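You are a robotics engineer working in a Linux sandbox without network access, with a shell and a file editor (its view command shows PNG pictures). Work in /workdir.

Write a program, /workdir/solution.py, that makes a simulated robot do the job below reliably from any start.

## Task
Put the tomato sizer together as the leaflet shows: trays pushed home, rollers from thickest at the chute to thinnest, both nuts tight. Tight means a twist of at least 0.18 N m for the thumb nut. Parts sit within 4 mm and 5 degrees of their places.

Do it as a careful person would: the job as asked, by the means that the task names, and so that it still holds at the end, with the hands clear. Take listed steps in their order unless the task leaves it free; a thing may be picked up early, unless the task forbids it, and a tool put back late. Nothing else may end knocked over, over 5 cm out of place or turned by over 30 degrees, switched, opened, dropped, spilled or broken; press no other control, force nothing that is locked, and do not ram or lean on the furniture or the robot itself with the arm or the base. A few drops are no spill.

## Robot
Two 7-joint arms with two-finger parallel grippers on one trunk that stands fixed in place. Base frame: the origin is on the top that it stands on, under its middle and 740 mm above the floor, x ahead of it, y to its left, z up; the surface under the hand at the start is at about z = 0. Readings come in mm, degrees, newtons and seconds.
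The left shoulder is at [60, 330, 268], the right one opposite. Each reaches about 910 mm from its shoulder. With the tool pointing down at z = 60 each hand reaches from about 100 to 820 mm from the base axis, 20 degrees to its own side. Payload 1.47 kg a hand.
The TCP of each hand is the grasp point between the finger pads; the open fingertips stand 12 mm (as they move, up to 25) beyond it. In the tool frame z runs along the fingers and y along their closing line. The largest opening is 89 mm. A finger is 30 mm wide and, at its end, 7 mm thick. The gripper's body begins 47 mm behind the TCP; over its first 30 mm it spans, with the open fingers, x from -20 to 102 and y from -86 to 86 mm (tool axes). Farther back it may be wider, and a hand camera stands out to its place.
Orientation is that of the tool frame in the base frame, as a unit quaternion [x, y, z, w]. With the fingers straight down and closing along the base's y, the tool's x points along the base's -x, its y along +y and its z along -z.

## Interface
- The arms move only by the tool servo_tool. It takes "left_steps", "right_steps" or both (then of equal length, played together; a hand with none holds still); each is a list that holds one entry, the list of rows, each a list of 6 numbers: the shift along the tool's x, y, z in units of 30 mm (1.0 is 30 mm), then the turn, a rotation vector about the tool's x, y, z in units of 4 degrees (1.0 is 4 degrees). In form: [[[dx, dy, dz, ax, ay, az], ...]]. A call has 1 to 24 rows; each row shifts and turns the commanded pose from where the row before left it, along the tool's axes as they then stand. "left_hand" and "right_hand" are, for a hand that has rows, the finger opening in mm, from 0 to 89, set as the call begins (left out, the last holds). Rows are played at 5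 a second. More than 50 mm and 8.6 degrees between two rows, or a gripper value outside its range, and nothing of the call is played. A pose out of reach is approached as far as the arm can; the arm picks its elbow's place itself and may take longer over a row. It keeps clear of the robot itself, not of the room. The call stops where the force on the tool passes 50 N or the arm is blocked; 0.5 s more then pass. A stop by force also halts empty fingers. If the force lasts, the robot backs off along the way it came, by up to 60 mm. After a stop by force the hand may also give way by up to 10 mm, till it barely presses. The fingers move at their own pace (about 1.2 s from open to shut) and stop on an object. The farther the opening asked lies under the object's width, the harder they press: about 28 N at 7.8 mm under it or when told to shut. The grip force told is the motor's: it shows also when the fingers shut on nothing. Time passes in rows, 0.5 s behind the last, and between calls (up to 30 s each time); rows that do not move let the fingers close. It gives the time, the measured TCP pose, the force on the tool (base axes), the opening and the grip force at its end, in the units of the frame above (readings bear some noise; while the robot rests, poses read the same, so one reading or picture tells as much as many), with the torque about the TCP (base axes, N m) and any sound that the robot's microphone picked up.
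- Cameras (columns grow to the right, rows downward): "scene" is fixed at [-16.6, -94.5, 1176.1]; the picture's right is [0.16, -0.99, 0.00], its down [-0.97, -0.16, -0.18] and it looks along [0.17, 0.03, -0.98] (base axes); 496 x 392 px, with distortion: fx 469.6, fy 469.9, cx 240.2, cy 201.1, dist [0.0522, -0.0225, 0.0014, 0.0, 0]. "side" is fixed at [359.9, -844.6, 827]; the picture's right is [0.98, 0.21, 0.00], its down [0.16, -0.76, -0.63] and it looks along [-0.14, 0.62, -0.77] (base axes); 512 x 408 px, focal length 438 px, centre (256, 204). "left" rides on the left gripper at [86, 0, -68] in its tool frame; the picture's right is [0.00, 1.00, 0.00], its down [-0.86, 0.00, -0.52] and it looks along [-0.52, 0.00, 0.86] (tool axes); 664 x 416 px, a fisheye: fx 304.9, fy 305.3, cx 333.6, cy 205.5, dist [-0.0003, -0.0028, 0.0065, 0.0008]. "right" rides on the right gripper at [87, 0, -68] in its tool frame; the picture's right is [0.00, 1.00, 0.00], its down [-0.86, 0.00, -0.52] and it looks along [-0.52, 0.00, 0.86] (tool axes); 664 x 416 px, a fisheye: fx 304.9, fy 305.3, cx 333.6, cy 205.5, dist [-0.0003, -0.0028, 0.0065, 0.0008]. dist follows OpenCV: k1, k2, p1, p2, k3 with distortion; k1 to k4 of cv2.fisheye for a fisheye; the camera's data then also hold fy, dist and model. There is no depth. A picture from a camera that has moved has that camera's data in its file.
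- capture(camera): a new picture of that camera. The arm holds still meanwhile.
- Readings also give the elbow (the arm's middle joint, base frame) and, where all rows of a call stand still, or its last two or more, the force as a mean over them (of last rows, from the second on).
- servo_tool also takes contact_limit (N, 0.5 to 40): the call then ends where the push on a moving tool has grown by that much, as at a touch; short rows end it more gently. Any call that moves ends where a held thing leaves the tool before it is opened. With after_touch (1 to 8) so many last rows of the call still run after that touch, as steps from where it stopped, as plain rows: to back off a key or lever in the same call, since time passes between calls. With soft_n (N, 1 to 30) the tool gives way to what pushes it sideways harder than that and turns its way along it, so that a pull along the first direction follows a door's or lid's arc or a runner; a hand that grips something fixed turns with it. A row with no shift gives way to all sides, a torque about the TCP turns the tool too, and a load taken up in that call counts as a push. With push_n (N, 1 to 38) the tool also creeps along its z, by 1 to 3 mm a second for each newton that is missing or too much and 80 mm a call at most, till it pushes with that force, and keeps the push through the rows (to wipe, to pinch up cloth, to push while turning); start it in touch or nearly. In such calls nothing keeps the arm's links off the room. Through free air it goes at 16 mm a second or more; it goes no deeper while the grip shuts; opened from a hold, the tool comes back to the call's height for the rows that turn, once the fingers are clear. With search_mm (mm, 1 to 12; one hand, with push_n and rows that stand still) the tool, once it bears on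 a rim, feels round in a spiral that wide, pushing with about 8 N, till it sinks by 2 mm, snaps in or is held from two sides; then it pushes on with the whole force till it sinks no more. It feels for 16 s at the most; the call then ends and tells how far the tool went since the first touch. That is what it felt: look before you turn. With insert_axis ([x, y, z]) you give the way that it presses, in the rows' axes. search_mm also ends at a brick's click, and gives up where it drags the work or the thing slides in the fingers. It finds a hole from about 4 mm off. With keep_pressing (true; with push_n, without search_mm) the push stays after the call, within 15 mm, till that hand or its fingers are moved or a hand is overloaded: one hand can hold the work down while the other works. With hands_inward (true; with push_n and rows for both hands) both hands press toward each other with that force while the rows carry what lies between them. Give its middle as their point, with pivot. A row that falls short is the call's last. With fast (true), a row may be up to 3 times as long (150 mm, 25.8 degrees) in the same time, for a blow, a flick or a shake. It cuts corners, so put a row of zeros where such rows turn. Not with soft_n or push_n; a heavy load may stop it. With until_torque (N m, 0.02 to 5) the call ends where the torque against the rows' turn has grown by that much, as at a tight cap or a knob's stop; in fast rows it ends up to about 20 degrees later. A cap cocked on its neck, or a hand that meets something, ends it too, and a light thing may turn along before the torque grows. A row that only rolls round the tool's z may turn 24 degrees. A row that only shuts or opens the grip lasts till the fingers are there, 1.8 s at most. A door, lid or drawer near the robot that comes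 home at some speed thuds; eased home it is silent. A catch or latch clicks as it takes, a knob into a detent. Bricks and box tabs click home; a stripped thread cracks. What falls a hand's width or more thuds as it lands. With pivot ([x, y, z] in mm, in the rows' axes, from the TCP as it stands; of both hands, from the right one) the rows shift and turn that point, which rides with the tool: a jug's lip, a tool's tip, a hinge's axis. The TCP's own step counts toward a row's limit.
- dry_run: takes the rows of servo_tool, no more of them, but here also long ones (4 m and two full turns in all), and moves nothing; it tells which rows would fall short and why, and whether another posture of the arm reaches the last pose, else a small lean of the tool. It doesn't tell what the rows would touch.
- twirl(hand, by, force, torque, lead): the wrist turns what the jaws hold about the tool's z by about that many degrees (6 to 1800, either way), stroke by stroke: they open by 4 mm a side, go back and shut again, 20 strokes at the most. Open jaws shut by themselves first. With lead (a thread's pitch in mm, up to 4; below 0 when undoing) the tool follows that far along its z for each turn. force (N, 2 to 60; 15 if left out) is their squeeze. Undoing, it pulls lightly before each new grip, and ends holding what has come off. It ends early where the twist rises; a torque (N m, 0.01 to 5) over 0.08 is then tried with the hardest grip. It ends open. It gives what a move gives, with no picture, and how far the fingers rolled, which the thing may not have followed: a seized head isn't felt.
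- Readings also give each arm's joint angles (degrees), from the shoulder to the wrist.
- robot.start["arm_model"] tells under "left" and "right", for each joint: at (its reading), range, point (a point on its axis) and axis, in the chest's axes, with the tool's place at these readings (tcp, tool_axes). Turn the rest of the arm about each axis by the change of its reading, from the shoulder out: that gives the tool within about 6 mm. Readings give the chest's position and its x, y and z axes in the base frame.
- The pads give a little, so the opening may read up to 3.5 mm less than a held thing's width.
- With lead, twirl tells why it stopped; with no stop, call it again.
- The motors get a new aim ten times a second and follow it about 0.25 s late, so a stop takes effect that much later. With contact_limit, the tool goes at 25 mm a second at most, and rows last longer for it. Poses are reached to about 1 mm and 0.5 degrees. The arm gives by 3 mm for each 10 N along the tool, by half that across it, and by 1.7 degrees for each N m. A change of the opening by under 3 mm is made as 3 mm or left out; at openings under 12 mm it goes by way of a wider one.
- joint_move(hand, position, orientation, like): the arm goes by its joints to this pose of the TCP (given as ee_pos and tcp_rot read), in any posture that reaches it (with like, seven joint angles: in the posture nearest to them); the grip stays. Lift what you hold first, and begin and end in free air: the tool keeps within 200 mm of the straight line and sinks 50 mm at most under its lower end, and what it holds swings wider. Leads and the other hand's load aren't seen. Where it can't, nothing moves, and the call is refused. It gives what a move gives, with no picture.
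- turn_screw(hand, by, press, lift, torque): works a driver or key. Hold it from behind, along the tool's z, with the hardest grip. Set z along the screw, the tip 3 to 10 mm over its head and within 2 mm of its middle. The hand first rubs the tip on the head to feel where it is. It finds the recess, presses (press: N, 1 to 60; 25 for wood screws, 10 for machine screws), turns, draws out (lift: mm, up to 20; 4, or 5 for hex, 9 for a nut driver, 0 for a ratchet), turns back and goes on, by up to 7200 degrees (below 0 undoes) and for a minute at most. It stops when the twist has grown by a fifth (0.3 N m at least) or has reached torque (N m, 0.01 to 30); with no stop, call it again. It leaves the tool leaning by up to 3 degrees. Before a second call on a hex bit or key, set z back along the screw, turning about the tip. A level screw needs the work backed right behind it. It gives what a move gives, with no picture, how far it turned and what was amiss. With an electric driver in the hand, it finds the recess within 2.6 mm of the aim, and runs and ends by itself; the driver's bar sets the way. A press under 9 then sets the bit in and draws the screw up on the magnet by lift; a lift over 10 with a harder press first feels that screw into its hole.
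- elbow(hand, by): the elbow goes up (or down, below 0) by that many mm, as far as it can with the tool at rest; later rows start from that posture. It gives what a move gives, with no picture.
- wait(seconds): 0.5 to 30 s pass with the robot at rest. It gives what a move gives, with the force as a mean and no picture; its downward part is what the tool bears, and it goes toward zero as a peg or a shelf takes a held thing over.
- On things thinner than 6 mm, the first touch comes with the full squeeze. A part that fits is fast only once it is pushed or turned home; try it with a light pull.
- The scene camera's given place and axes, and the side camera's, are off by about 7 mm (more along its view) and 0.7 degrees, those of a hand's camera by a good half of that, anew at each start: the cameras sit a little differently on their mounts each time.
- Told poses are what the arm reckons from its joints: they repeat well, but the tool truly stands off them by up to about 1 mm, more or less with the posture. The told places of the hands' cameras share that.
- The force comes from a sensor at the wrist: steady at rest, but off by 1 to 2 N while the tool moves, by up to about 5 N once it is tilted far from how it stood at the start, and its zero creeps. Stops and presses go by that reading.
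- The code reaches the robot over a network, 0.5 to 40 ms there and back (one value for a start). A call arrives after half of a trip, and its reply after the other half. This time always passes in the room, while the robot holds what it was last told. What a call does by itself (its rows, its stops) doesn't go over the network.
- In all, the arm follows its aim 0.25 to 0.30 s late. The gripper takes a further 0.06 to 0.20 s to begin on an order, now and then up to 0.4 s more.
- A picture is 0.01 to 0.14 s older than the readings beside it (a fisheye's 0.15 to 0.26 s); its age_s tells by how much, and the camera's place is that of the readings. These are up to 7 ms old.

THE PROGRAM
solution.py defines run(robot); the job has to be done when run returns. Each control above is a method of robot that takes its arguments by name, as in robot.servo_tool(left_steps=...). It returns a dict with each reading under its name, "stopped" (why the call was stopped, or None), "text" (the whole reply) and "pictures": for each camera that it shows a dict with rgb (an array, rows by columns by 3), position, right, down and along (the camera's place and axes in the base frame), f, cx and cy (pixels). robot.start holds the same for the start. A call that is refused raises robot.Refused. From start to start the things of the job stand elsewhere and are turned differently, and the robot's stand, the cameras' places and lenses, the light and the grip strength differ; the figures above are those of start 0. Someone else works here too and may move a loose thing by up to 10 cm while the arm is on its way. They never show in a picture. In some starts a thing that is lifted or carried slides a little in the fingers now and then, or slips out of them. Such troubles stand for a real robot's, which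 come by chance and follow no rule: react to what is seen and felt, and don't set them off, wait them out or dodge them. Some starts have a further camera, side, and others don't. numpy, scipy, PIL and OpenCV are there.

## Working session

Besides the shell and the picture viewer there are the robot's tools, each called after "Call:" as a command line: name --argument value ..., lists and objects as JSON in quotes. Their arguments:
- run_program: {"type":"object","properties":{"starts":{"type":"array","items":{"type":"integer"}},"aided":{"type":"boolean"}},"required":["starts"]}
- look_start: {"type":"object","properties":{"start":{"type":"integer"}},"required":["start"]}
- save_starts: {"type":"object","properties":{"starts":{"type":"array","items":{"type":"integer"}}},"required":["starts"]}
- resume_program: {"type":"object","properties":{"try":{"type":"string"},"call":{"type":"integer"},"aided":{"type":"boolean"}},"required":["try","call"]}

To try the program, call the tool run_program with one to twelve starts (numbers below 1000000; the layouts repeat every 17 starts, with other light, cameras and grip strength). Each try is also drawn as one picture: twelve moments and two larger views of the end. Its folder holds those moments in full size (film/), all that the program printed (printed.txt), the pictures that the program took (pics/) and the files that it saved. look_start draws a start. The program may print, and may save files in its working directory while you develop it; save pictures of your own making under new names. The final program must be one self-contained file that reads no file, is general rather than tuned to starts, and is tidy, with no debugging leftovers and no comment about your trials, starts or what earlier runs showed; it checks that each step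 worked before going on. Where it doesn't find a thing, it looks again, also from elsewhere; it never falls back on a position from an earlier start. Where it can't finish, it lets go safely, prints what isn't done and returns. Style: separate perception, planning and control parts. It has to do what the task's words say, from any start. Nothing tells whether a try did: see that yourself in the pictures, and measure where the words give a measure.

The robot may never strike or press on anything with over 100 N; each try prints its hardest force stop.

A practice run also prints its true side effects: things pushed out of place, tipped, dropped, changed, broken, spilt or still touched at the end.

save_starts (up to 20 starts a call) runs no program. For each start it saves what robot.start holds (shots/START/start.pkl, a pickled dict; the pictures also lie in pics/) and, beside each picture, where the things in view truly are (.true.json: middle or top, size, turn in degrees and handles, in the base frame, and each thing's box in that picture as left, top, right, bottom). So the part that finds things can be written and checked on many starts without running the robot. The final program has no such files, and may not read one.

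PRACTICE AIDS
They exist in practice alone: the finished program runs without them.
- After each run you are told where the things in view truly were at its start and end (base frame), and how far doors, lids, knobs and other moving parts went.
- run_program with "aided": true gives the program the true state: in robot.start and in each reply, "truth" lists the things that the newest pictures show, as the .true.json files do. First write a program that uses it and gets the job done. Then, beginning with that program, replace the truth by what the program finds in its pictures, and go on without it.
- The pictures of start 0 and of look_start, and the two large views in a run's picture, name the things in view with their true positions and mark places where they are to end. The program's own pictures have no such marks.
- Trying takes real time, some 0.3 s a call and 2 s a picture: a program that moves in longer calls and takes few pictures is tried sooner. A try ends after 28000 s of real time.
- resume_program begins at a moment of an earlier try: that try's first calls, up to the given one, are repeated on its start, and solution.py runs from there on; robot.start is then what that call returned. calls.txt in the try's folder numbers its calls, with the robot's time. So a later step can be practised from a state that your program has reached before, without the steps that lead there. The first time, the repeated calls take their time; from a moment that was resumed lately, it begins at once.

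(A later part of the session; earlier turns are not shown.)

```bash
cd /workdir && sed -n 1,330p src/c_see.py
```

```text
# =============================================================================
# Perception
# =============================================================================

class View:
    """One picture and its camera. A hand camera rides at mount on the tool."""

    def __init__(self, picture, tool=None, gap=None, mount=None):
        self.picture, self.tool, self.gap, self.mount = picture, tool, gap, mount
        if tool is None:
            self.pose = shift(*picture["position"])
            axes = np.array([picture["right"], picture["down"], picture["along"]], float).T
            self.pose[:3, :3] = Rotation.from_matrix(axes).as_matrix()
        else:
            self.pose = tool @ mount
        self.focal = np.array([picture["f"], picture.get("fy", picture["f"])])
        self.centre = np.array([picture["cx"], picture["cy"]])
        rgb = picture["rgb"].astype(np.float32)
        plain = rgb[(rgb.min(axis=2) > 30) & (rgb.max(axis=2) < 240)]
        self.rgb = cv2.GaussianBlur(rgb / np.median(plain / plain.mean(axis=1)[:, None], axis=0), (0, 0), 0.7)
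        self.grey = self.rgb.mean(axis=2)
        self.level = float(np.median(plain))
        self.hsv = cv2.cvtColor(self.rgb, cv2.COLOR_RGB2HSV)
        self._cache = {}

    def pixels(self, points):
        """Projects points that are given in the camera's axes."""
        k = self.picture.get("dist")
        if self.picture.get("model") == "fisheye":
            radius = np.maximum(np.linalg.norm(points[..., :2], axis=-1), 1e-9)
            t = np.minimum(np.arctan2(radius, points[..., 2]), 1.5)
            bent = t * (1 + k[0] * t ** 2 + k[1] * t ** 4 + k[2] * t ** 6 + k[3] * t ** 8)
            return self.centre + self.focal * points[..., :2] * (bent / radius)[..., None]
        flat = points[..., :2] / np.maximum(points[..., 2:], 1e-3)
        if k is not None:
            r2 = np.minimum((flat ** 2).sum(axis=-1, keepdims=True), 1.0)
            flat = flat * (1 + k[0] * r2 + k[1] * r2 ** 2)
        return self.centre + self.focal * flat

    def project(self, points):
        return self.pixels(apply(inverse(self.pose), points))

    def rays(self, pixels):
        """Lines of sight in base axes, leaving the small lens distortion aside."""
        flat = (pixels - self.centre) / self.focal
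        if self.picture.get("model") == "fisheye":
            angle = np.linalg.norm(flat, axis=-1, keepdims=True)
            return np.c_[unit(flat) * np.sin(angle), np.cos(angle)] @ self.pose[:3, :3].T
        return unit(np.c_[flat, np.ones(len(flat))]) @ self.pose[:3, :3].T

    def scale(self, point):
        """Pixels per mm at a point."""
        return self.focal[0] / np.linalg.norm(point - self.pose[:3, 3])

    @staticmethod
    def sample(image, pixels):
        """Image values at a two-dimensional array of pixel positions; zero outside."""
        return cv2.remap(image, pixels.astype(np.float32), None, cv2.INTER_LINEAR)

    def plan(self, image, grid):
        """The image as it falls on the points of a level grid."""
        return self.sample(image, self.project(grid))

    def usable(self, fingers=False):
        """1 where the picture shows the room: inside the lens's circle and not on the gripper."""
        if ("usable", fingers) not in self._cache:
            mask = np.zeros(self.grey.shape, np.float32)
            mask[3:-3, 3:-3] = 1
            if self.tool is not None:
                rows, columns = np.indices(mask.shape)
                mask[np.hypot(columns - self.centre[0], rows - self.centre[1]) > 1.08 * self.focal[0]] = 0
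                if not fingers:
                    for bounds in gripper_boxes(self.gap)[:-4]:
                        corners = self.project(apply(self.tool, box_points(bounds, 25)))
                        hull = cv2.convexHull(np.round(corners).astype(np.int32))
                        cv2.fillConvexPoly(mask, hull, 0)
                    mask = cv2.erode(mask, np.ones((5, 5)))
            self._cache["usable", fingers] = mask
        return self._cache["usable", fingers]

    def mask(self, colour):
        """1 where the picture has that colour."""
        if colour not in self._cache:
            hue, saturation, value = cv2.split(self.hsv)
            if colour == "black":
                around = cv2.blur(cv2.morphologyEx(self.grey, cv2.MORPH_CLOSE, np.ones((101, 101))), (31, 31))
                found = (value < 0.55 * np.minimum(around, 1.15 * self.level)) & (saturation < 0.4)
            else:
                middle, spread = HUES[colour]
                found = (np.abs(wrap(hue - middle)) < spread) & (saturation > 0.36) & (value * saturation > 9)
            self._cache[colour] = found.astype(np.float32)
        return self._cache[colour]

    def channel(self, colour):
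        """An image that steps up from the background onto a thing of that colour."""
        if colour is None:
            return self.grey
        if colour == "black":
            return -self.hsv[..., 2]
        pure = cv2.cvtColor(np.float32([[[HUES[colour][0], 1, 1]]]), cv2.COLOR_HSV2RGB)[0, 0]
        return self.rgb @ unit(pure - pure.mean())


@dataclass
class Term:
    """A model seen in a view. place maps the unknowns to its pose in the camera's axes."""
    view: View
    model: object
    place: object
    colour: str = None
    fingers: bool = False

    def match(self, unknowns, reach):
        """Looks across each model edge for the nearest clear edge in the picture."""
        view, pose = self.view, self.place(unknowns)
        points, along, inward = self.model.edges(inverse(pose)[:3, 3])
        spot = view.pixels(apply(pose, points))
        tangent = unit(view.pixels(apply(pose, points + 0.2 * along)) - spot)
        normal = tangent[:, ::-1] * [1, -1]
        normal *= np.sign(((view.pixels(apply(pose, points + 0.2 * inward)) - spot) * normal).sum(axis=1))[:, None]
        self.expected, self.shown = 0, 0.0
        self.points, self.spot, self.normal, self.weight = points[:0], spot[:0], normal[:0], np.zeros(0)
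        if not len(points):
            return
        seen = view.sample(view.usable(self.fingers), spot[:, None])[:, 0] > 0.99
        self.expected, self.shown = int(seen.sum()), float(seen.mean())
        if not seen.any():
            return
        points, spot, tangent, normal = points[seen], spot[seen], tangent[seen], normal[seen]
        offsets = np.arange(-reach - 1.5, reach + 1.6, 0.5)
        across = spot[:, None] + offsets[:, None] * normal[:, None]
        image = view.channel(self.colour)
        profile = sum(view.sample(image, across + k * tangent[:, None]) for k in (-1, 0, 1)) / 3
        slope = (profile[:, 4:] - profile[:, :-4]) / 2
        offsets, across = offsets[2:-2], across[:, 2:-2]
        score = slope * np.exp(-offsets ** 2 / (6 * reach ** 2))
        score[:, 1:-1] *= (slope[:, 1:-1] >= slope[:, 2:]) & (slope[:, 1:-1] >= slope[:, :-2])
        if self.colour in HUES:
            mask, inside, outside = view.mask(self.colour), across + 2.5 * normal[:, None], across - 3.0 * normal[:, None]
            score *= view.sample(mask, inside) > 0.5
            score *= (view.sample(mask, outside) < 0.5) | (view.sample(image, outside) < 0.25 * view.sample(image, inside))
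        if not self.fingers:
            score *= view.sample(view.usable(), across) > 0.99
        best, rows = score[:, 1:-1].argmax(axis=1) + 1, np.arange(len(points))
        before, peak, after = (slope[rows, best + k] for k in (-1, 0, 1))
        offset = offsets[best] + 0.25 * np.clip((after - before) / np.maximum(2 * peak - before - after, 1e-6), -1, 1)
        found = score[rows, best] > 1.5
        self.points, self.normal = points[found], normal[found]
        self.spot = (spot + offset[:, None] * normal)[found]
        self.weight = np.minimum(peak[found] / 7, 1.0)

    def errors(self, unknowns):
        spot = self.view.pixels(apply(self.place(unknowns), self.points))
        return ((spot - self.spot) * self.normal).sum(axis=1)

    def support(self, unknowns, tolerance=1.3):
        """The share of the visible edges that the picture confirms."""
        return float((np.abs(self.errors(unknowns)) < tolerance).sum() / max(self.expected, 8))


def fit(terms, spread, reaches):
    """Robust least squares on edge distances; spread is each unknown's prior deviation."""
    spread = np.array(spread, float)
    unknowns, free = np.zeros(len(spread)), np.flatnonzero(spread)
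    prior = np.diag(spread[free] ** -2)
    nudges = 1e-3 * np.eye(len(spread))[free]

    def errors(values):
        return np.concatenate([term.errors(values) for term in terms])

    for reach in reaches:
        for term in terms:
            term.match(unknowns, reach)
        trust = np.concatenate([term.weight for term in terms]) ** 2
        now = errors(unknowns)
        slopes = np.array([errors(unknowns + nudge) - now for nudge in nudges]).T / 1e-3
        for _ in range(3):
            weighted = slopes.T * trust / (1 + (3 * now / reach) ** 2)
            change = np.linalg.solve(weighted @ slopes + prior, weighted @ now + prior @ unknowns[free])
            unknowns[free] -= change
            now = now - slopes @ change
    return unknowns


def level_grid(x, y, z, cell):
    """Points of a level grid; rows run along x, columns along y."""
    xs, ys = np.meshgrid(np.arange(*x, cell), np.arange(*y, cell), indexing="ij")
    return np.dstack([xs, ys, np.full(xs.shape, float(z))])


def gradient(image):
    image = cv2.GaussianBlur(image, (0, 0), 0.7)
    return np.dstack([cv2.Sobel(image, -1, 1, 0), cv2.Sobel(image, -1, 0, 1)]) / 8


def find_sizer(view):
    """The rough pose of the sizer, told by its notched wall tops, and a score from 0 to 1."""
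    grid = level_grid((50, 750), (-850, 850), WALL_TOP + 2, 2.0)
    slopes = gradient(np.log(view.plan(view.rgb.min(axis=2), grid) + 10))
    slopes /= np.linalg.norm(slopes, axis=2, keepdims=True) + 0.02
    patch = level_grid((-100, 101), (-150, 151), 0, 2.0)
    best = 0.0, None
    for yaw in range(-30, 31, 2):
        x, y, _ = np.moveaxis(apply(turn(z=-yaw), patch), 2, 0)
        inside = np.minimum(np.minimum(abs(x) - WALL_INNER, WALL_OUTER - abs(x)), WALL_HALF - abs(y))
        inside = np.minimum(inside, np.abs(y[..., None] - NOTCHES).min(axis=2) - NOTCH_HALF)
        template = gradient(np.clip(inside / 2 + 0.5, 0, 1).astype(np.float32))
        template /= np.linalg.norm(template, axis=2).sum()
        _, score, _, (column, row) = cv2.minMaxLoc(cv2.matchTemplate(slopes, template, cv2.TM_CCORR))
        if score > best[0]:
            best = score, shift(*(grid[row, column] - patch[0, 0])[:2]) @ turn(z=yaw)
    return best


def scan(views, model, poses, offsets, width, fingers=False):
    """Tries a wireframe at each pose and offset. Gives the pose with the clearest edges."""
    best = -np.inf, None
    for pose in poses:
        points = apply(pose, model.points) + offsets[:, None]
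        across = width * model.brighter @ pose[:3, :3].T
        score = 0
        for view, camera in views:
            bright, dark = (view.pixels(apply(inverse(camera), points + s * across)) for s in (1, -1))
            rise = np.log((view.sample(view.grey, bright) + 8) / (view.sample(view.grey, dark) + 8))
            seen = view.sample(view.usable(fingers), bright) * view.sample(view.usable(fingers), dark)
            score = score + (np.tanh(rise / (0.8 if fingers else 0.1)) * seen).mean(axis=1)
        if score.max() > best[0]:
            best = score.max(), shift(*offsets[score.argmax()]) @ pose
    return best[1]


def mount_by_fingers(views):
    """Where a hand's camera sits on the tool, told by the outline of the open fingers."""
    model = finger_wireframe(views[0].gap)
    offsets = np.array(list(itertools.product(np.arange(-12, 12.1, 1.5), np.arange(-9, 9.1, 1.0),
                                              np.arange(-15, 15.1, 1.5))))
    tool = scan([(view, HAND_CAMERA) for view in views], model, [np.eye(4)], offsets, 1.2, fingers=True)
    mount = inverse(tool) @ HAND_CAMERA
    terms = [Term(view, model, lambda x: inverse(mount @ step(x)), fingers=True) for view in views]
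    return mount @ step(fit(terms, [3, 3, 3, 0.3, 0.3, 0.3], (4, 3, 2)))


def calibrate(views, sizer, covers=()):
    """Fits the camera's mount and the sizer's pose to some views of one hand. Gives both and the support."""
    mount, frame, fingers = views[0].mount, sizer_wireframe(covers), finger_wireframe(views[0].gap)

    def frame_in(view, k):
        def place(x):
            slack = x[12 + 6 * k:18 + 6 * k]
            camera = shift(*slack[:3]) @ view.tool @ mount @ step(x[6:12]) @ turn(*slack[3:])
            return inverse(camera) @ sizer @ step(x[:6])
        return place

    terms = [Term(view, frame, frame_in(view, k)) for k, view in enumerate(views)]
    own = [Term(view, fingers, lambda x: inverse(mount @ step(x[6:12])), fingers=True) for view in views]
    spread = [12, 12, 1, 0, 0, 2] + [2, 2, 2, 0.5, 0.5, 0.5] + [0.3, 0.3, 0.3, 0.07, 0.07, 0.07] * len(views)
    x = fit(terms + own, spread, (9, 6, 4, 3, 2, 2))
    return mount @ step(x[6:12]), sizer @ step(x[:6]), np.mean([term.support(x) for term in terms])


def find_leaflet(view, sizer):
    """The pose of the leaflet's sheet behind the sizer, or None."""
    offsets = level_grid((70, 260), (-140, 141), 0, 4.0).reshape(-1, 3) @ sizer[:3, :3].T
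    poses = [sizer @ turn(z=yaw) @ SHEET for yaw in range(-20, 21, 2)]
    foot = scan([(view, view.pose)], leaflet_wireframe(25), poses, offsets, 4.0) @ inverse(SHEET)
    term = Term(view, leaflet_wireframe(8), lambda x: inverse(view.pose) @ foot @ step(x) @ SHEET)
    x = fit([term], [5, 5, 0, 0, 0, 2], (5, 3, 2))
    return foot @ step(x) @ SHEET if term.support(x, 2.0) > 0.45 else None


@dataclass(eq=False)
class Thing:
    """A part at a pose, with the shares of its outline and of its marks that pictures confirmed."""
    kind: Kind
    pose: np.ndarray
    support: float = 1.0
    marked: float = 0.5
    shown: float = 1.0
    quality: float = 0.0

    @property
    def middle(self):
        return apply(self.pose, self.kind.middle)

    @property
    def ends(self):
        return apply(self.pose, self.kind.middle + np.outer([-0.5, 0.5], [self.kind.size[0], 0, 0]))

    @property
    def points(self):
        return apply(self.pose, self.kind.points)

    @property
    def solid(self):
        return self.pose, self.kind.boxes

    @property
    def lowest(self):
        return self.points[:, 2].min()

    @property
    def merit(self):
        return self.support + (0.8 if self.kind is BAR else 0.4) * self.marked

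    @property
    def laid_out(self):
        """Whether it lies so that it can go straight to its seat."""
        return slant(self.pose) < 20 if self.kind.family == "roller" else slant(self.pose) < 4 and self.lowest < 1

    def overlaps(self, other):
        return (np.abs(apply(inverse(self.pose), other.middle) - self.kind.middle) < self.kind.size / 2).all()


def hidden(eye, points, solids):
    """Which points lie behind one of the solids, which are pairs of a pose and boxes."""
    result = np.zeros(len(points), bool)
    for pose, boxes in solids:
        local = inverse(pose)
        enter, leave = crossing(apply(local, eye), apply(local, points), boxes)
        result |= ((enter < leave) & (enter < 1) & (leave > 0)).any(axis=1)
    return result


@dataclass
class Cover:
    """What keeps a part from being seen: solids that may stand before it, and those of its own colour."""
    solids: list
    alike: list
```

```bash
cd /workdir && sed -n 330,640p src/c_see.py
```

```text
    alike: list

    def hides(self, eye, points):
        return hidden(eye, points, self.solids)

    def confuses(self, eye, points):
        return hidden(eye, eye + 3 * (points - eye), self.alike)


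@dataclass
class Exposed:
    """The edges of a model at a pose that can be seen in spite of a cover."""
    model: object
    pose: np.ndarray
    cover: Cover

    def edges(self, eye):
        points, along, inward = self.model.edges(eye)
        sight = apply(self.pose, eye), apply(self.pose, points)
        keep = ~self.cover.hides(*sight) & ~self.cover.confuses(*sight)
        return points[keep], along[keep], inward[keep]


def refit(views, thing, reach, cover=Cover([], []), spread=(20, 20, 0, 0, 0, 15), axes=None):
    """Fits a part that lies within reach (mm) of where it is thought to be.

    spread tells how far it may shift and turn in the given axes (else level ones at its middle).
    Of several views, each may point a little amiss.
    """
    kind, axes = thing.kind, shift(*thing.middle) if axes is None else axes
    if kind.family == "roller":
        cover = Cover(cover.solids + [(thing.pose, np.array(AXLES))], cover.alike)
    if kind is NUT and abs(thing.pose[2, 2]) > 0.99:
        spread = (*spread[:5], 0)
    own, scale = inverse(axes) @ thing.pose, np.mean([view.scale(thing.middle) for view in views])
    widest, tolerance = max(reach * scale, 3.0), max(1.0, 0.7 * scale)

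    def seen_from(view, k):
        toward = inverse(view.pose) @ axes
        return lambda x: turn(*x[6 + 2 * k:8 + 2 * k]) @ toward @ step(x[:6]) @ own

    def terms(model, colour):
        return [Term(view, Exposed(model, thing.pose, cover), seen_from(view, k), colour) for k, view in enumerate(views)]

    def support(group):
        expected = [term.expected for term in group]
        return np.dot([term.support(x, tolerance) for term in group], expected) / max(sum(expected), 1)

    outlines, marks = terms(kind, kind.colour), terms(kind.marks, None)
    slack = [0.03 * (len(views) > 1)] * 2 * len(views)
    x = fit(outlines + marks * int(scale > 1.1 and kind.family != "tray"), [*spread, *slack],
            np.geomspace(widest, 2.0, 3 + int(np.log2(widest))))
    for term in marks:
        term.match(x, 2.0)
    steepness = -unit(thing.middle - views[0].pose[:3, 3])[2]
    return Thing(kind, axes @ step(x[:6]) @ own, support(outlines),
                 support(marks) if sum(term.expected for term in marks) > 6 else 0.5,
                 max(term.shown for term in outlines), support(outlines) ** 2 * steepness * np.sqrt(scale))


def find_in_hand(view, thing, cover, lifted):
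    """Fits a held part. Still on its ground it may lie off centre; lifted it may have sunk or tilted."""
    axes = level_axes(apply(view.tool, [0, 0, 17]), view.tool[:3, 1])
    if lifted:
        spread = {"nut": (0, 0.2, 5, 0, 0, 0), "bar": (0, 0.2, 5, 0, 5, 0.3)}.get(thing.kind.family, (1, 0.2, 5, 0, 5, 0.3))
        starts = [shift(z=z) @ turn(y=tilt * spread[4]) for z, tilt in ((0, 0), (-5, 0), (-3, 1.5), (-3, -1.5))]
    else:
        spread, starts = (5, 0.2, 0, 0, 0, 0.3), [shift(x=x) for x in (0, 6, -6)]
    fits = [refit([view], Thing(thing.kind, axes @ start @ inverse(axes) @ thing.pose), 4, cover, spread, axes)
            for start in starts]
    return max(fits, key=lambda fitted: fitted.merit + 0.05 * (fitted is fits[0]))


def patches(view, colour, height):
    """Patches of a colour, taken to lie at that height: pose along the patch, length, width."""
    mask = cv2.morphologyEx((view.mask(colour) * view.usable()).astype(np.uint8), cv2.MORPH_OPEN, np.ones((3, 3)))
    eye = view.pose[:3, 3]
    for contour in cv2.findContours(mask, cv2.RETR_EXTERNAL, cv2.CHAIN_APPROX_NONE)[0]:
        rays = view.rays(contour[:, 0].astype(float))
        if len(rays) < 14 or rays[:, 2].max() > -0.25:
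            continue
        outline = eye + rays * (height - eye[2]) / rays[:, 2:]
        centre, (length, width), heading = cv2.minAreaRect(outline[:, :2].astype(np.float32))
        if length < width:
            length, width, heading = width, length, heading + 90
        yield shift(*centre) @ turn(z=heading), length, width


def identify(view, kinds, place, length, width, racked):
    """The part, of one of these kinds and the right way up, that a patch shows whole; else None."""
    fits = []
    for kind in kinds:
        low, high = kind.boxes.min(axis=(0, 1)), kind.boxes.max(axis=(0, 1))
        tab = low[0] + high[0]
        if 0.85 * (kind.size[0] - tab) < length < 1.2 * (kind.size[0] - tab) + 25 and -0.4 < width / kind.size[1] - 1 < 2:
            for heading in (0, 180) if tab else (0,):
                pose = place @ turn(z=heading) @ shift(x=-tab / 2) @ (shift(z=RACK_HEIGHT) if racked else kind.sides[0])
                walls = [(pose @ shift(z=-RACK_HEIGHT), RACK_BOXES[:2])] if racked else []
                fits.append(refit([view], Thing(kind, pose), 12, Cover(walls, [])))
    best = max(fits, key=lambda thing: thing.merit, default=None)
    return best if best and best.support > 0.72 and best.shown > 0.75 else None


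class Carving:
    """The room round a place, in cells: where several views show a colour, and where they rule it out."""
    CELL = 4.0

    def __init__(self, views, colour, near, cover):
        self.corner = np.r_[near[:2] - 180, -6.0]
        cells = np.moveaxis(np.indices((91, 91, 40)), 0, 3) * self.CELL + self.corner
        flat = cells.reshape(len(cells), -1, 3)
        shown = np.array([view.plan(view.mask(colour), flat).ravel() > 0.5 for view in views])
        clear = np.array([view.plan(view.usable(), flat).ravel() > 0.99 for view in views])
        points, fresh = flat.reshape(-1, 3), shown & clear
        wanted = np.flatnonzero(fresh.any(axis=0))
        for k, view in enumerate(views):
            clear[k, wanted] &= ~cover.hides(view.pose[:3, 3], points[wanted])
            fresh[k, wanted] &= clear[k, wanted] & ~cover.confuses(view.pose[:3, 3], points[wanted])
        empty = ((clear & ~shown).any(axis=0) | (points[:, 2] < 0)).reshape(cells.shape[:3])
        filled = (fresh.sum(axis=0) >= 2).reshape(empty.shape) & ~empty
        self.field = ndimage.gaussian_filter(filled - ndimage.distance_transform_edt(empty).clip(0, 8) / 2, 0.7)
        self.sights = [(view.pose[:3, 3], seen.reshape(empty.shape)) for view, seen in zip(views, fresh)]
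        labels, _ = ndimage.label(ndimage.binary_dilation(filled))
        sizes = np.bincount(labels[filled], minlength=1)
        self.cells, self.lumps = cells, [filled & (labels == label) for label in np.argsort(-sizes)[:4] if sizes[label] > 25]

    def bounds(self, lump):
        """Planes through the cameras that touch a lump from all sides, as outward normals and offsets."""
        planes = []
        for eye, seen in self.sights:
            if (lump & seen).sum() > 10:
                rays = unit(self.cells[lump & seen] - eye)
                ahead = unit(rays.mean(axis=0))
                for side in apply(level_axes([0, 0, 0], ahead), np.insert(circle(1.0, 8), 1, 0, axis=1)):
                    normal = unit(side - ahead * np.percentile(rays @ side / (rays @ ahead), 99))
                    planes.append([*normal, normal @ eye])
        return np.array(planes).reshape(-1, 4)

    def best_pose(self, kind, lump):
        """The pose in which a part stays inside a lump and reaches its bounds, by a narrowing random search."""
        chance, planes = np.random.default_rng(0), self.bounds(lump)
        points = (kind.points - kind.middle)[chance.permutation(len(kind.points))[:150]]
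        places, turns = chance.choice(self.cells[lump], 2000), Rotation.random(2000, 0)
        for scatter in np.geomspace(15, 1, 14):
            spots = places[:, None] + points @ turns.as_matrix().transpose(0, 2, 1)
            inside = ndimage.map_coordinates(self.field, np.moveaxis((spots - self.corner) / self.CELL, 2, 0), order=1, cval=-1)
            short = (planes[:, 3] - (spots @ planes[:, :3].T).max(axis=1)).clip(0, 20)
            order = np.argsort(short.sum(axis=1) / 150 - inside.clip(None, 0.4).mean(axis=1))
            pose = shift(*places[order[0]]) @ turn(*turns[order[0]].as_rotvec(degrees=True))
            kept, noise = np.tile(order[:80], 10), chance.normal(0, scatter, (2, 800, 3)) * (np.arange(800) >= 80)[:, None]
            places, turns = places[kept] + 0.6 * noise[0], Rotation.from_rotvec(noise[1], degrees=True) * turns[kept]
        return pose @ shift(*-kind.middle)


def tidy_pose(kind, pose):
    """Of the poses that look the same, the most upright; a round part gets a level y."""
    up = pose[2, :3]
    angles = {"roller": (-bearing(up[:0:-1]), 0, 0), "nut": (0, 0, bearing(up)), "bar": (180 * (up[2] < 0), 0, 0)}
    return pose @ about(kind.middle, turn(*angles.get(kind.family, (0, 0, 0))))


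def resting_fits(views, kind, rough, cover):
    """Fits of a part that start from a rough pose and end with it lying on something, each with a bonus."""
    variants = {"tray": [turn(z=z) @ turn(x=x) for z in (0, 180) for x in (0, 90, 180, 270)],
                "bar": [turn(x=x) for x in (0, 45, 90, 135)], "roller": [np.eye(4)],
                "nut": [turn(z=z) @ turn(x=x) for x, z in ((0, 0), (180, 0), (90, 0), (90, 90), (90, 180), (90, 270))]}
    for variant in variants[kind.family]:
        thing = Thing(kind, rough @ about(kind.middle, variant))
        for reach in (7, 3):
            thing = refit(views, thing, reach, cover, (8, 8, 8, 12, 12, 12))
        thing.pose = tidy_pose(kind, thing.pose)
        flat = Thing(kind, kind.settled(thing.pose))
        raised = thing.middle[2] - flat.middle[2]
        if abs(raised) < 5:
            yield 0.08, refit(views, flat, 3, cover)
        room = clearances(thing.points, cover.solids).min()
        if raised > (3 if kind is BAR else 1) and thing.lowest > -3 and room < 6 and (room > -5 or kind is not NUT):
            yield 0.0, thing


def locate(views, kind, near, cover):
    """A part that may lie anywhere near a place and any way up, from several views; else None."""
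    carving, found = Carving(views, kind.colour, near, cover), []
    for lump in carving.lumps:
        rough = carving.best_pose(kind, lump)
        fits = list(resting_fits(views, kind, rough, cover))
        _, best = max(fits, key=lambda entry: entry[0] + entry[1].merit, default=(0, None))
        if best: dbg('  locate', kind.name, len(views), lump.sum(), apply(rough, kind.middle), best.middle, round(slant(best.pose)), round(best.lowest, 1), round(best.support, 2), round(best.marked, 2), round(best.shown, 2), sorted({(round(float(b + t.merit), 2), round(slant(t.pose))) for b, t in fits})[::-1][:4])  # DEV
        if best and best.support > (0.75 if kind is NUT else 0.5) and best.shown > 0.3:
            best.quality = np.inf
            found.append(best)
            if best.support > 0.8:
                break
    return max(found, key=lambda thing: thing.merit, default=None)


class Scene:
    """What is known of the table: the sizer, the leaflet, the rack and the parts.

    upset holds the colours of which a part has fallen; one view doesn't tell how these lie.
    """
    WORK_AREA = box((-400, 340), (-560, 510), (-50, 200))
    MAST = np.eye(4), np.array([box((-50, 50), (-50, 50), (0, 1000))])
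    UNSEEN = np.array([box((90, 350), (-260, 260), (0, 130)), box((160, 350), (-260, 260), (130, 270))])

    def __init__(self, shoulders):
        self.sizer = self.leaflet = self.rack = None
        self.loose, self.fitted, self.hints, self.upset = [], {}, [], set()
        self.rack_filled = 0
        self.columns = [(shift(*at), np.array([box((-55, 55), (-55, 55), (0, 400))])) for at in shoulders]

    def fixtures(self):
        """Until the leaflet has been seen, all the room behind the sizer counts as taken."""
        leaflet = (self.sizer, self.UNSEEN) if self.leaflet is None else (self.leaflet, SHEET_BOXES)
        solids = [self.MAST, (self.sizer, SIZER_BOXES), (self.sizer, SURROUNDINGS), leaflet, (self.rack, RACK_BOXES)]
        return [solid for solid in solids if solid[0] is not None]

    def things(self, without=None):
        return [thing for thing in self.loose + list(self.fitted.values()) if thing is not without]

    def solids(self, without=None):
        return self.fixtures() + [thing.solid for thing in self.things(without)]

    def cover(self, colour, without=None):
        alike = [(thing.pose, thing.kind.boxes + [[-2.5], [2.5]]) for thing in self.things(without)
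                 if thing.kind.colour == colour]
        alike += [(self.leaflet, SHEET_BOXES), (self.rack if colour == "black" else None, RACK_BOXES)]
        return Cover([solid for solid in self.solids(without) + self.columns if solid[1] is not self.UNSEEN],
                     [solid for solid in alike if solid[0] is not None])

    def within(self, point):
        local = apply(inverse(self.sizer), point)
        return (self.WORK_AREA[0] < local).all() and (local < self.WORK_AREA[1]).all()

    def known(self, kind):
        return [thing for thing in self.loose if thing.kind is kind]

    def missing(self, kind):
        return sum(seat.kind is kind for seat in SEATS) > sum(thing.kind is kind for thing in self.things())

    def forget(self, thing):
        self.loose = [other for other in self.loose if other is not thing]

    def hint(self, kind, point):
        self.hints.insert(0, (kind.colour, shift(*point[:2]), kind.size[0] * kind.size[1]))

    def gone(self, view, thing):
        """Whether the view shows the place of a thing without it."""
        eye = view.pose[:3, 3]
        outline = apply(thing.pose, thing.kind.edges(apply(inverse(thing.pose), eye))[0])
        points = 0.7 * outline + 0.3 * thing.middle
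        pixels = view.project(points)[:, None]
        seen = view.sample(view.usable(), pixels)[:, 0] > 0.99
        seen &= ~self.cover(thing.kind.colour, thing).hides(eye, points)
        return (unit(thing.middle - eye)[2] < -0.5 and seen.mean() > 0.6
                and view.sample(view.mask(thing.kind.colour), pixels)[seen].mean() < 0.2)

    def notice(self, view):
        """Takes over what a view shows of the loose parts. Patches that it can't name become hints."""
        eye, close = view.pose[:3, 3], view.tool is not None
        self.loose = [thing for thing in self.loose if not (close and self.gone(view, thing))]
        for kinds in COLOUR_GROUPS:
            colour, kinds = kinds[0].colour, [kind for kind in kinds if self.missing(kind) or self.known(kind)]
            explained = [solid for solid in [(self.leaflet, SHEET_BOXES)] if self.leaflet is not None]
            explained += [(thing.pose, thing.kind.boxes + [[-4], [4]]) for thing in self.fitted.values()
                          if thing.kind.colour == colour]
            for place, length, width in patches(view, colour, kinds[0].size[2] / 2) if kinds else ():
                centre = apply(place, [0, 0, kinds[0].size[2] / 2])
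                if not self.within(centre) or hidden(eye, centre[None], explained)[0]:
                    continue
                thing = close and colour not in self.upset and identify(view, kinds, place, length, width, self.racked(kinds, centre))
                if thing:
                    self.add(thing)
                elif width > 0.4 * kinds[-1].size[1] and length < 1.5 * kinds[0].size[0] + 60:
                    self.hints.append((colour, place, length * width))
        self.find_rack()

    def racked(self, kinds, point):
        """Whether a part seen at a point is to be taken as a roller in the rack."""
        return kinds[0].family == "roller" and (
            self.rack_filled < len(ROLLERS) or (np.abs(apply(inverse(self.rack), point)[:2]) < [45, 125]).all())

    def add(self, thing):
        """Takes a part over, unless it is known better already or would have to lie inside the sizer."""
        single = thing.kind.family in ("tray", "roller")
        rivals = [old for old in self.loose if old.kind.colour == thing.kind.colour
                  and (old.overlaps(thing) or single and old.kind is thing.kind)]
        inside = (np.abs(apply(inverse(self.sizer), thing.middle)[:2]) < [WALL_OUTER, WALL_HALF]).all()
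        if thing.quality == np.inf or not inside and all(thing.quality > old.quality or not old.overlaps(thing) for old in rivals):
            self.loose = [old for old in self.loose if old not in rivals] + [thing]

    def leads(self, kind):
        """Places where an unnamed patch of a part's colour was seen, the likeliest first."""
        area = kind.size[0] * kind.size[1]
        hints = sorted((hint for hint in self.hints if hint[0] == kind.colour),
                       key=lambda hint: abs(np.log(hint[2] / area)))
        taken = [shift(*thing.middle) for thing in self.things() if thing.kind.colour == kind.colour]
        for _, place, _ in hints:
            if all(distance(place, other) > 20 for other in taken):
                yield place[:3, 3]

    def find_rack(self):
        racked = [thing for thing in self.loose
                  if thing.kind.family == "roller" and abs(thing.pose[2, 3] - RACK_HEIGHT) < 2]
        if len(racked) >= max(self.rack_filled, 1) and "blue" not in self.upset:
            centre = np.mean([thing.pose[:2, 3] for thing in racked], axis=0)
            self.rack, self.rack_filled = shift(*centre) @ turn(z=bearing(racked[0].pose[:, 0])), len(racked)
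```

```bash
cd /workdir && cat dev/hook.py dev/ed.py dev/fake.py dev/h.py dev/s.sh; ls runs | tail -30
```

```text
# ---- development logging (not part of the final file)
import pickle as _pickle, time as _time, traceback as _tb, sys as _sys
np.set_printoptions(precision=1, suppress=True, linewidth=220)
_run = run
_print = print


def dbg(*a):
    with open("dbg.txt", "a") as f:
        _print(*[str(x).replace("the force on the tool changed by as much as was asked; the commanded pose now lies on the row's line, as far along as the tool got", "touch") for x in a], f"#{len(_LOG._log)}", file=f)


def print(*a):
    dbg(*a)
    _print(*[str(x)[:150] for x in a])


def note(tag, **kw):
    if "scene" in kw:
        s = kw["scene"]
        kw["scene"] = dict(sizer=s.sizer, leaflet=s.leaflet, rack=s.rack, loose=[(t.kind.name, t.pose.copy()) for t in s.loose], fitted=[(k.name, t.pose) for k, t in s.fitted.items()])
    _LOG._log.append(("note", tag, kw))


class _Log:
    def __init__(self, robot):
        self._robot, self.start, self.Refused, self._log = robot, robot.start, robot.Refused, []
        self._log.append(("start", {}, self._small(robot.start)))

    def _small(self, reply):
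        reply = dict(reply)
        if reply.get("pictures"):
            reply["pictures"] = {k: {**p, "rgb": cv2.imencode(".png", p["rgb"])[1]} for k, p in reply["pictures"].items()}
        return reply

    def __getattr__(self, name):
        def call(**kw):
            try:
                reply = getattr(self._robot, name)(**kw)
            except self.Refused as e:
                self._log.append((name, kw, {"refused": str(e)}))
                print("   REFUSED", name, e)
                raise
            self._log.append((name, kw, self._small(reply)))
            return reply
        return call


def run(robot):
    log = _Log(robot)
    globals()["_LOG"] = log
    try:
        job = Job(log)
        job.scene.upset |= set(_INJECT.get("upset", ()))
        job.run()
    except Exception:
        _tb.print_exc(file=_sys.stdout)
    finally:
        _pickle.dump(log._log, open("log.pkl", "wb"))


def where(job, kind):
    job.fixed_views()
    seen = {}
    for n, kw, r in _LOG._log[-4:]:
        for t in (r.get("truth") or []) if n == "capture" else []:
            if t["name"].split()[-1] == kind.family and (kind.family != "roller" or t["name"] == kind.name):
                seen[tuple(np.round(t["centre"], -1))] = t
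    dbg("  TRUTH", kind.name, [(np.round(apply(inverse(job.scene.sizer), t["centre"])).astype(int).tolist(), round(t["tilt"])) for t in seen.values()])


_INJECT = {}
_rng = None


def inject(job, plan, route):
    """Practice only: lets the part fall somewhere on its way."""
    global _rng
    if _rng is None:
        _rng = np.random.default_rng(int(abs(job.robot.start["left_ee_pos"][0]) * 10) + _INJECT.get("seed", 0))
    family = plan.grasp.thing.kind.family
    left = _INJECT.get("count", {})
    if plan.seat and _INJECT.get("tip", {}).get(family):
        angle = _INJECT["tip"].pop(family)
        arm = plan.arm
        _, spot = job.planner.free_spots(job.arms, plan.grasp.thing)[0]
        thing = plan.grasp.thing
        for heading in (0, 180):
            pose = thing.kind.laid(turn(z=bearing(spot[:, 0]) + heading) @ turn(x=angle))
            tool = shift(*spot[:2, 3], 3) @ pose @ plan.grasp.hand
            tool = shift(z=max(0, 1.5 - apply(tool, hand_points(round(plan.grasp.width + 8), 25))[:, 2].min())) @ tool
            way = job.way_to(arm, shift(z=50) @ tool, plan.grasp)
            if way and arm.reaches(way, [tool]):
                arm.follow(way)
                arm.touch_down(tool, 0)
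                arm.grip(plan.grasp.width + 8)
                arm.follow(line(arm.aim, arm.aim @ shift(z=-40), 8))
                arm.dropped = True
                raise Setback("tipped on purpose")
    if plan.seat and left.get(family, 0) > 0 and _rng.random() < _INJECT.get("p", 1):
        left[family] -= 1
        k = max(1, int(len(route) * _rng.uniform(*_INJECT["span"])))
        plan.arm.follow(route[:k])
        plan.arm.follow(line(plan.arm.aim, plan.arm.aim @ turn(*_rng.normal(0, 6, 3).clip(-10, 10)), 20))
        plan.arm.grip(OPEN)
        plan.arm.dropped = True
        raise Setback("dropped on purpose")
def sub(f,a,b,n=1):
    s=open(f).read();assert a in s,(f,a);open(f,'w').write(s.replace(a,b) if n==0 else s.replace(a,b,n))
def between(f,a,b,new):
    s=open(f).read();i=s.index(a);j=s.index(b,i) if b else len(s);open(f,'w').write(s[:i]+new+s[j:])
A0,B,C,P,A,J=['/workdir/src/'+n+'.py' for n in ('a_base','b_models','c_see','d_plan','e_arm','f_job')]
from h import *
import sol
sol.dbg=lambda *a:print(*a)
sol.note=lambda *a,**k:None
class FakeRobot:
    class Refused(Exception): pass
    def __init__(s,start): s.start=start
def scene_of(run,skip=()):
    L=load(run);start=L[0][2];job=Job(FakeRobot(start));S=job.scene
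    F=[r['sizer'] for n,kw,r in L if n=='note' and 'sizer' in r][0];S.sizer=F
    for a in job.arms: a.sizer=F
    T={}
    for n,kw,r in L[:62]:
        for t in (r.get('truth') or []) if n!='note' else []: T.setdefault((t['name'],tuple(np.round(np.array(t['centre'])/20))),t)
    trays=list(TRAYS)
    for t in T.values():
        c=np.array(t['centre'],float);n=t['name']
        if 'tray' in n and trays: S.loose.append(Thing(trays.pop(0),shift(*c[:2])@turn(z=t['yaw']+90)@shift(14)))
        elif n=='roller rack': S.rack=shift(*c[:2])@turn(z=t['yaw']+90);S.rack_filled=4
        elif 'roller' in n and n in KINDS: S.loose.append(Thing(KINDS[n],shift(*c)@turn(z=t['yaw']+90)))
        elif n in KINDS: S.loose.append(Thing(KINDS[n],shift(*c[:2])@turn(z=t['yaw'])))
        elif n=='leaflet' and S.leaflet is None: S.leaflet=shift(*c[:2])@turn(z=t['yaw']+90)@shift(-96)@SHEET
    return job
def fit_up_to(job,k):
    S=job.scene
    for seat in SEATS[:k]:
        S.forget(S.known(seat.kind)[0]);S.fitted[seat]=Thing(seat.kind,S.sizer@seat.home)
def show(plan):
    g=plan.grasp
    return (plan.arm.side,'seat' if plan.seat else 'aside','grasp slant',round(slant(g.tool@DOWN)),'w',g.width,g.opening,'-> slant',round(slant(plan.way[-1])),'tool',round(slant(plan.tools()[-1]@DOWN)),'fall',round(Thing(g.thing.kind,plan.way[-1]).lowest,1),'at',plan.way[-1][:2,3].round().tolist(),'settles',round(slant(g.thing.kind.settled(plan.way[-1]))))
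from t import *
KINDS={k.name:k for k in TRAYS+ROLLERS+[BAR,NUT]}
def load(run):
    r=glob.glob(f'/workdir/runs/{run}');return pickle.load(open(r[0]+'/log.pkl','rb'))
def shots(run):
    L=load(run);last=L[0][2];mounts={}
    for n,kw,r in L:
        if n=='note' and 'mount' in r: mounts[r['side']]=r['mount']
    for i,(n,kw,r) in enumerate(L):
        if n=='capture':
            c=kw['camera']
            def make(c=c,r=r,last=last,i=i):
                p=full(r['pictures'][c]);v=View(p,toolof(last,c),last[c+'_finger_gap'],mounts.get(c,HAND_CAMERA)) if c in('left','right') else View(p)
                v.side=c;v.truth=r.get('truth');v.n=i;return v
            nxt=L[i+1] if i+1<len(L) else (None,None,None)
            yield i,c,last,make,(nxt[1],nxt[2]) if nxt[0]=='note' else (None,None),r.get('truth')
        elif n!='note' and 'left_ee_pos' in r: last=r
def pic(run,n):
    c=[s for s in shots(run) if s[0]<=n];return c[-1][3]()
def calls(run,a,b):
    L=load(run)
    for i in range(a,min(b,len(L))):
        n,kw,r=L[i]
        if n in('note','capture'): print(i,n,kw);continue
        h='left' if any(k.startswith('left') for k in kw) or kw.get('hand')=='left' else 'right'
        o={k:v for k,v in kw.items() if 'steps' not in k};ex=[l[:260] for l in r.get('text','').split('\n') if not l.startswith(('time','left_','right_','chest','left joints','right joints'))]
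        print(i,n,len(kw.get(h+'_steps',[[]])[0]),o,*([r['time'],r[h+'_ee_pos'],r[h+'_contact_force'],r[h+'_finger_gap'],np.round(r[h+'_joint angles']).astype(int)] if 'time' in r and n!='dry_run' else []),ex)
if __name__=='__main__':
    if sys.argv[1]=='calls': calls(sys.argv[2],int(sys.argv[3]),int(sys.argv[4]))
    if sys.argv[1]=='pics':
        ims=[]
        for a in sys.argv[2:]:
            if '_' in a: run=a;continue
            v=pic(run,int(a));im=np.ascontiguousarray(bgr(v)[::-1,::-1] if v.tool is not None else bgr(v));cv2.putText(im,f'{run} {v.n}',(5,400),0,.6,(0,255,255),2);ims.append(im)
        mont(ims,3 if len(ims)>4 else 2,'v/m1.png',.8 if len(ims)>4 else 1)
    if sys.argv[1]=='crops':
        ims=[];w=int(sys.argv[2])
        for a in sys.argv[3:]:
            if '_' in a: run=a;continue
            v=pic(run,int(a));im=bgr(v);c=v.project(apply(v.tool,[0,0,17 if v.gap<60 else 85])[None])[0].astype(int)
            im=cv2.copyMakeBorder(im,w,w,w,w,0)[c[1]:c[1]+2*w,c[0]:c[0]+2*w][::-1,::-1];im=cv2.resize(im,(300,300),interpolation=cv2.INTER_CUBIC);cv2.putText(im,f'{run[4:]} {v.n}',(5,290),0,.5,(0,255,255),1);ims.append(im)
        mont(ims,6,'v/m1.png')
#!/bin/bash
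# short log of a run
grep -v '  try\|hold\|refit\|push\|confirm\|  review\|tray height\|  lay\|twirl\|nut touch\|nut start\|^calibrate\|^known' /workdir/runs/$1/dbg.txt | cut -c1-${2:-170}
020_start2
020_start5
020_start8
021_start14
021_start2
021_start5
021_start8
022_start2
023_start2
024_start2
025_start2
026_start8
027_start33
027_start34
027_start35
027_start36
027_start37
027_start38
027_start39
027_start40
027_start41
027_start42
027_start43
027_start44
028_start0
028_start10
028_start12
028_start15
028_start3
028_start6
```

```bash
cd /workdir && dev/s.sh 028_start10 200 | tail -60
```

```text
PLAN back keeper bar right 981.3 #678
PLAN aside right 1010.4 #701
lead keeper bar [ 400.  -814.8    0. ] #713
  locate keeper bar 3 1547 [ 395.  -813.8   12.4] [ 394.9 -815.     6. ] 0 -0.0 0.85 0.63 1.0 [(1.44, 0), (0.88, 90)] #729
PLAN front keeper bar right 1069.8 #731
PLAN back thumb nut right 1103.6 #755
PLAN front thumb nut right 1288.6 #785
Trying again: the part slipped out of the right hand. #796
  LOST at [ 99.7 223.3 198.9] from [110.2 323.5  -0.1] #796
  TRUTH thumb nut [([52, 0, 99], 0), ([96, 89, 9], 180)] #802
lead thumb nut [ 499.9 -230.9    0. ] #802
  locate thumb nut 3 397 [ 493.8 -360.9   11.4] [ 495.4 -365.9    8.5] 180 0.0 1.0 0.78 1.0 [(1.39, 180)] #817
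PLAN aside right 1343.9 #819
lead thumb nut [ 480.2 -174.8    0. ] #830
  locate thumb nut 3 431 [ 438.5 -315.7   35. ] [ 438.9 -303.9   42.8] 91 29.2 0.45 0.4 1.0 [(0.61, 91), (0.61, 89), (0.48, 94), (0.47, 69)] #845
  locate thumb nut 3 206 [ 480.3 -175.    10.6] [ 480.4 -174.7    8.5] 180 0.0 1.0 0.77 1.0 [(1.39, 180), (0.91, 0), (0.87, 0)] #845
PLAN aside right 1402.8 #847
Trying again: the fingers didn't close on the thumb nut. #853
lead thumb nut [ 480.3 -174.4    0. ] #856
  locate thumb nut 3 439 [ 439.1 -312.2   37.1] [ 439.3 -303.9   34.3] 90 20.8 0.41 0.38 1.0 [(0.56, 90), (0.54, 91), (0.46, 77), (0.45, 91)] #871
  locate thumb nut 3 211 [ 483.1 -177.9   10.4] [ 483.3 -177.7    8.5] 180 0.0 1.0 0.77 1.0 [(1.39, 180), (1.37, 180), (0.89, 0), (0.87, 0)] #871
PLAN aside right 1448.6 #873
Trying again: the fingers didn't close on the thumb nut. #879
lead thumb nut [ 483.4 -177.8    0. ] #882
  locate thumb nut 3 446 [ 439.3 -322.7   26.6] [ 436.6 -319.4   24.2] 98 9.7 0.46 0.5 1.0 [(0.66, 98), (0.63, 99), (0.59, 84), (0.57, 90)] #897
  locate thumb nut 3 209 [ 488.  -181.8   10.6] [ 487.6 -180.9    8.5] 180 -0.0 1.0 0.68 1.0 [(1.35, 180), (0.8, 0), (0.79, 0)] #897
PLAN aside right 1501.6 #899
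Trying again: the fingers didn't close on the thumb nut. #905
lead thumb nut [ 487.6 -180.6    0. ] #908
  locate thumb nut 3 453 [ 438.5 -316.    34.4] [ 439.2 -307.7   37.8] 91 24.2 0.39 0.45 1.0 [(0.57, 91), (0.44, 153), (0.43, 80), (0.42, 81)] #923
  locate thumb nut 3 204 [ 490.9 -184.4   10.9] [ 490.9 -183.8    8.5] 180 0.0 1.0 0.73 1.0 [(1.37, 180), (0.84, 0), (0.83, 0)] #923
PLAN aside right 1549.6 #925
Trying again: the fingers didn't close on the thumb nut. #931
lead thumb nut [ 490.8 -183.5    0. ] #934
  locate thumb nut 3 434 [ 439.7 -320.    29.6] [ 438.8 -311.4   31.4] 89 17.9 0.44 0.5 1.0 [(0.64, 89), (0.57, 155), (0.55, 80), (0.44, 81)] #949
  locate thumb nut 3 204 [ 492.7 -188.1   10.3] [ 493.  -188.     8.5] 180 0.0 1.0 0.82 1.0 [(1.41, 180), (0.91, 0), (0.54, 90), (0.44, 90)] #949
PLAN aside right 1598.6 #951
Trying again: the fingers didn't close on the thumb nut. #957
lead thumb nut [ 493.  -187.8    0. ] #960
  locate thumb nut 3 443 [ 439.2 -317.6   34.7] [ 438.9 -307.8   34.6] 90 21.1 0.43 0.48 1.0 [(0.62, 90), (0.6, 89), (0.49, 6), (0.37, 67)] #975
  locate thumb nut 3 206 [ 493.6 -192.2   10.6] [ 493.6 -192.4    8.5] 180 0.0 1.0 0.77 1.0 [(1.39, 180), (0.83, 0), (0.81, 0)] #975
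PLAN aside right 1648.4 #977
Trying again: the fingers didn't close on the thumb nut. #983
lead thumb nut [ 493.5 -192.3    0. ] #986
  locate thumb nut 3 429 [ 439.7 -313.8   38.6] [ 434.9 -316.8   26.4] 89 12.9 0.55 0.2 1.0 [(0.63, 89), (0.5, 85), (0.44, 68), (0.43, 154)] #1001
  locate thumb nut 3 208 [ 497.4 -195.7   10.6] [ 497.1 -195.1    8.5] 180 -0.0 1.0 0.67 1.0 [(1.35, 180), (1.34, 180), (0.86, 0), (0.85, 0)] #1001
PLAN aside right 1701.6 #1003
Trying again: the fingers didn't close on the thumb nut. #1009
lead thumb nut [ 497.1 -194.8    0. ] #1012
  locate thumb nut 3 358 [ 434.9 -326.1   26.3] [ 434.3 -318.3   25.4] 86 11.6 0.64 0.25 1.0 [(0.74, 86), (0.61, 39), (0.59, 90), (0.52, 170)] #1027
  locate thumb nut 3 203 [ 497.  -197.8   11.1] [ 498.4 -197.5    8.5] 180 -0.0 1.0 0.72 1.0 [(1.37, 180), (1.36, 180), (0.83, 0), (0.82, 0)] #1027
PLAN aside right 1749.6 #1029
Trying again: the fingers didn't close on the thumb nut. #1035
lead thumb nut [ 498.4 -197.2    0. ] #1038
  locate thumb nut 3 353 [ 439.9 -319.7   35. ] [ 439.4 -310.6   45.6] 88 32.0 0.41 0.45 1.0 [(0.59, 88), (0.57, 85), (0.42, 104), (0.42, 86)] #1053
  locate thumb nut 3 206 [ 498.9 -201.9   10.9] [ 500.4 -202.     8.5] 180 -0.0 1.0 0.77 1.0 [(1.39, 180), (1.38, 180), (1.37, 180), (0.87, 0)] #1053
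PLAN aside right 1797.8 #1055
Giving up: the fingers didn't close on the thumb nut. #1061
  untwist right [-72.5 -29.2  -1.8 129.2  -1.1  80.    1.1] None #1064
Not done: front thumb nut. #1064
```

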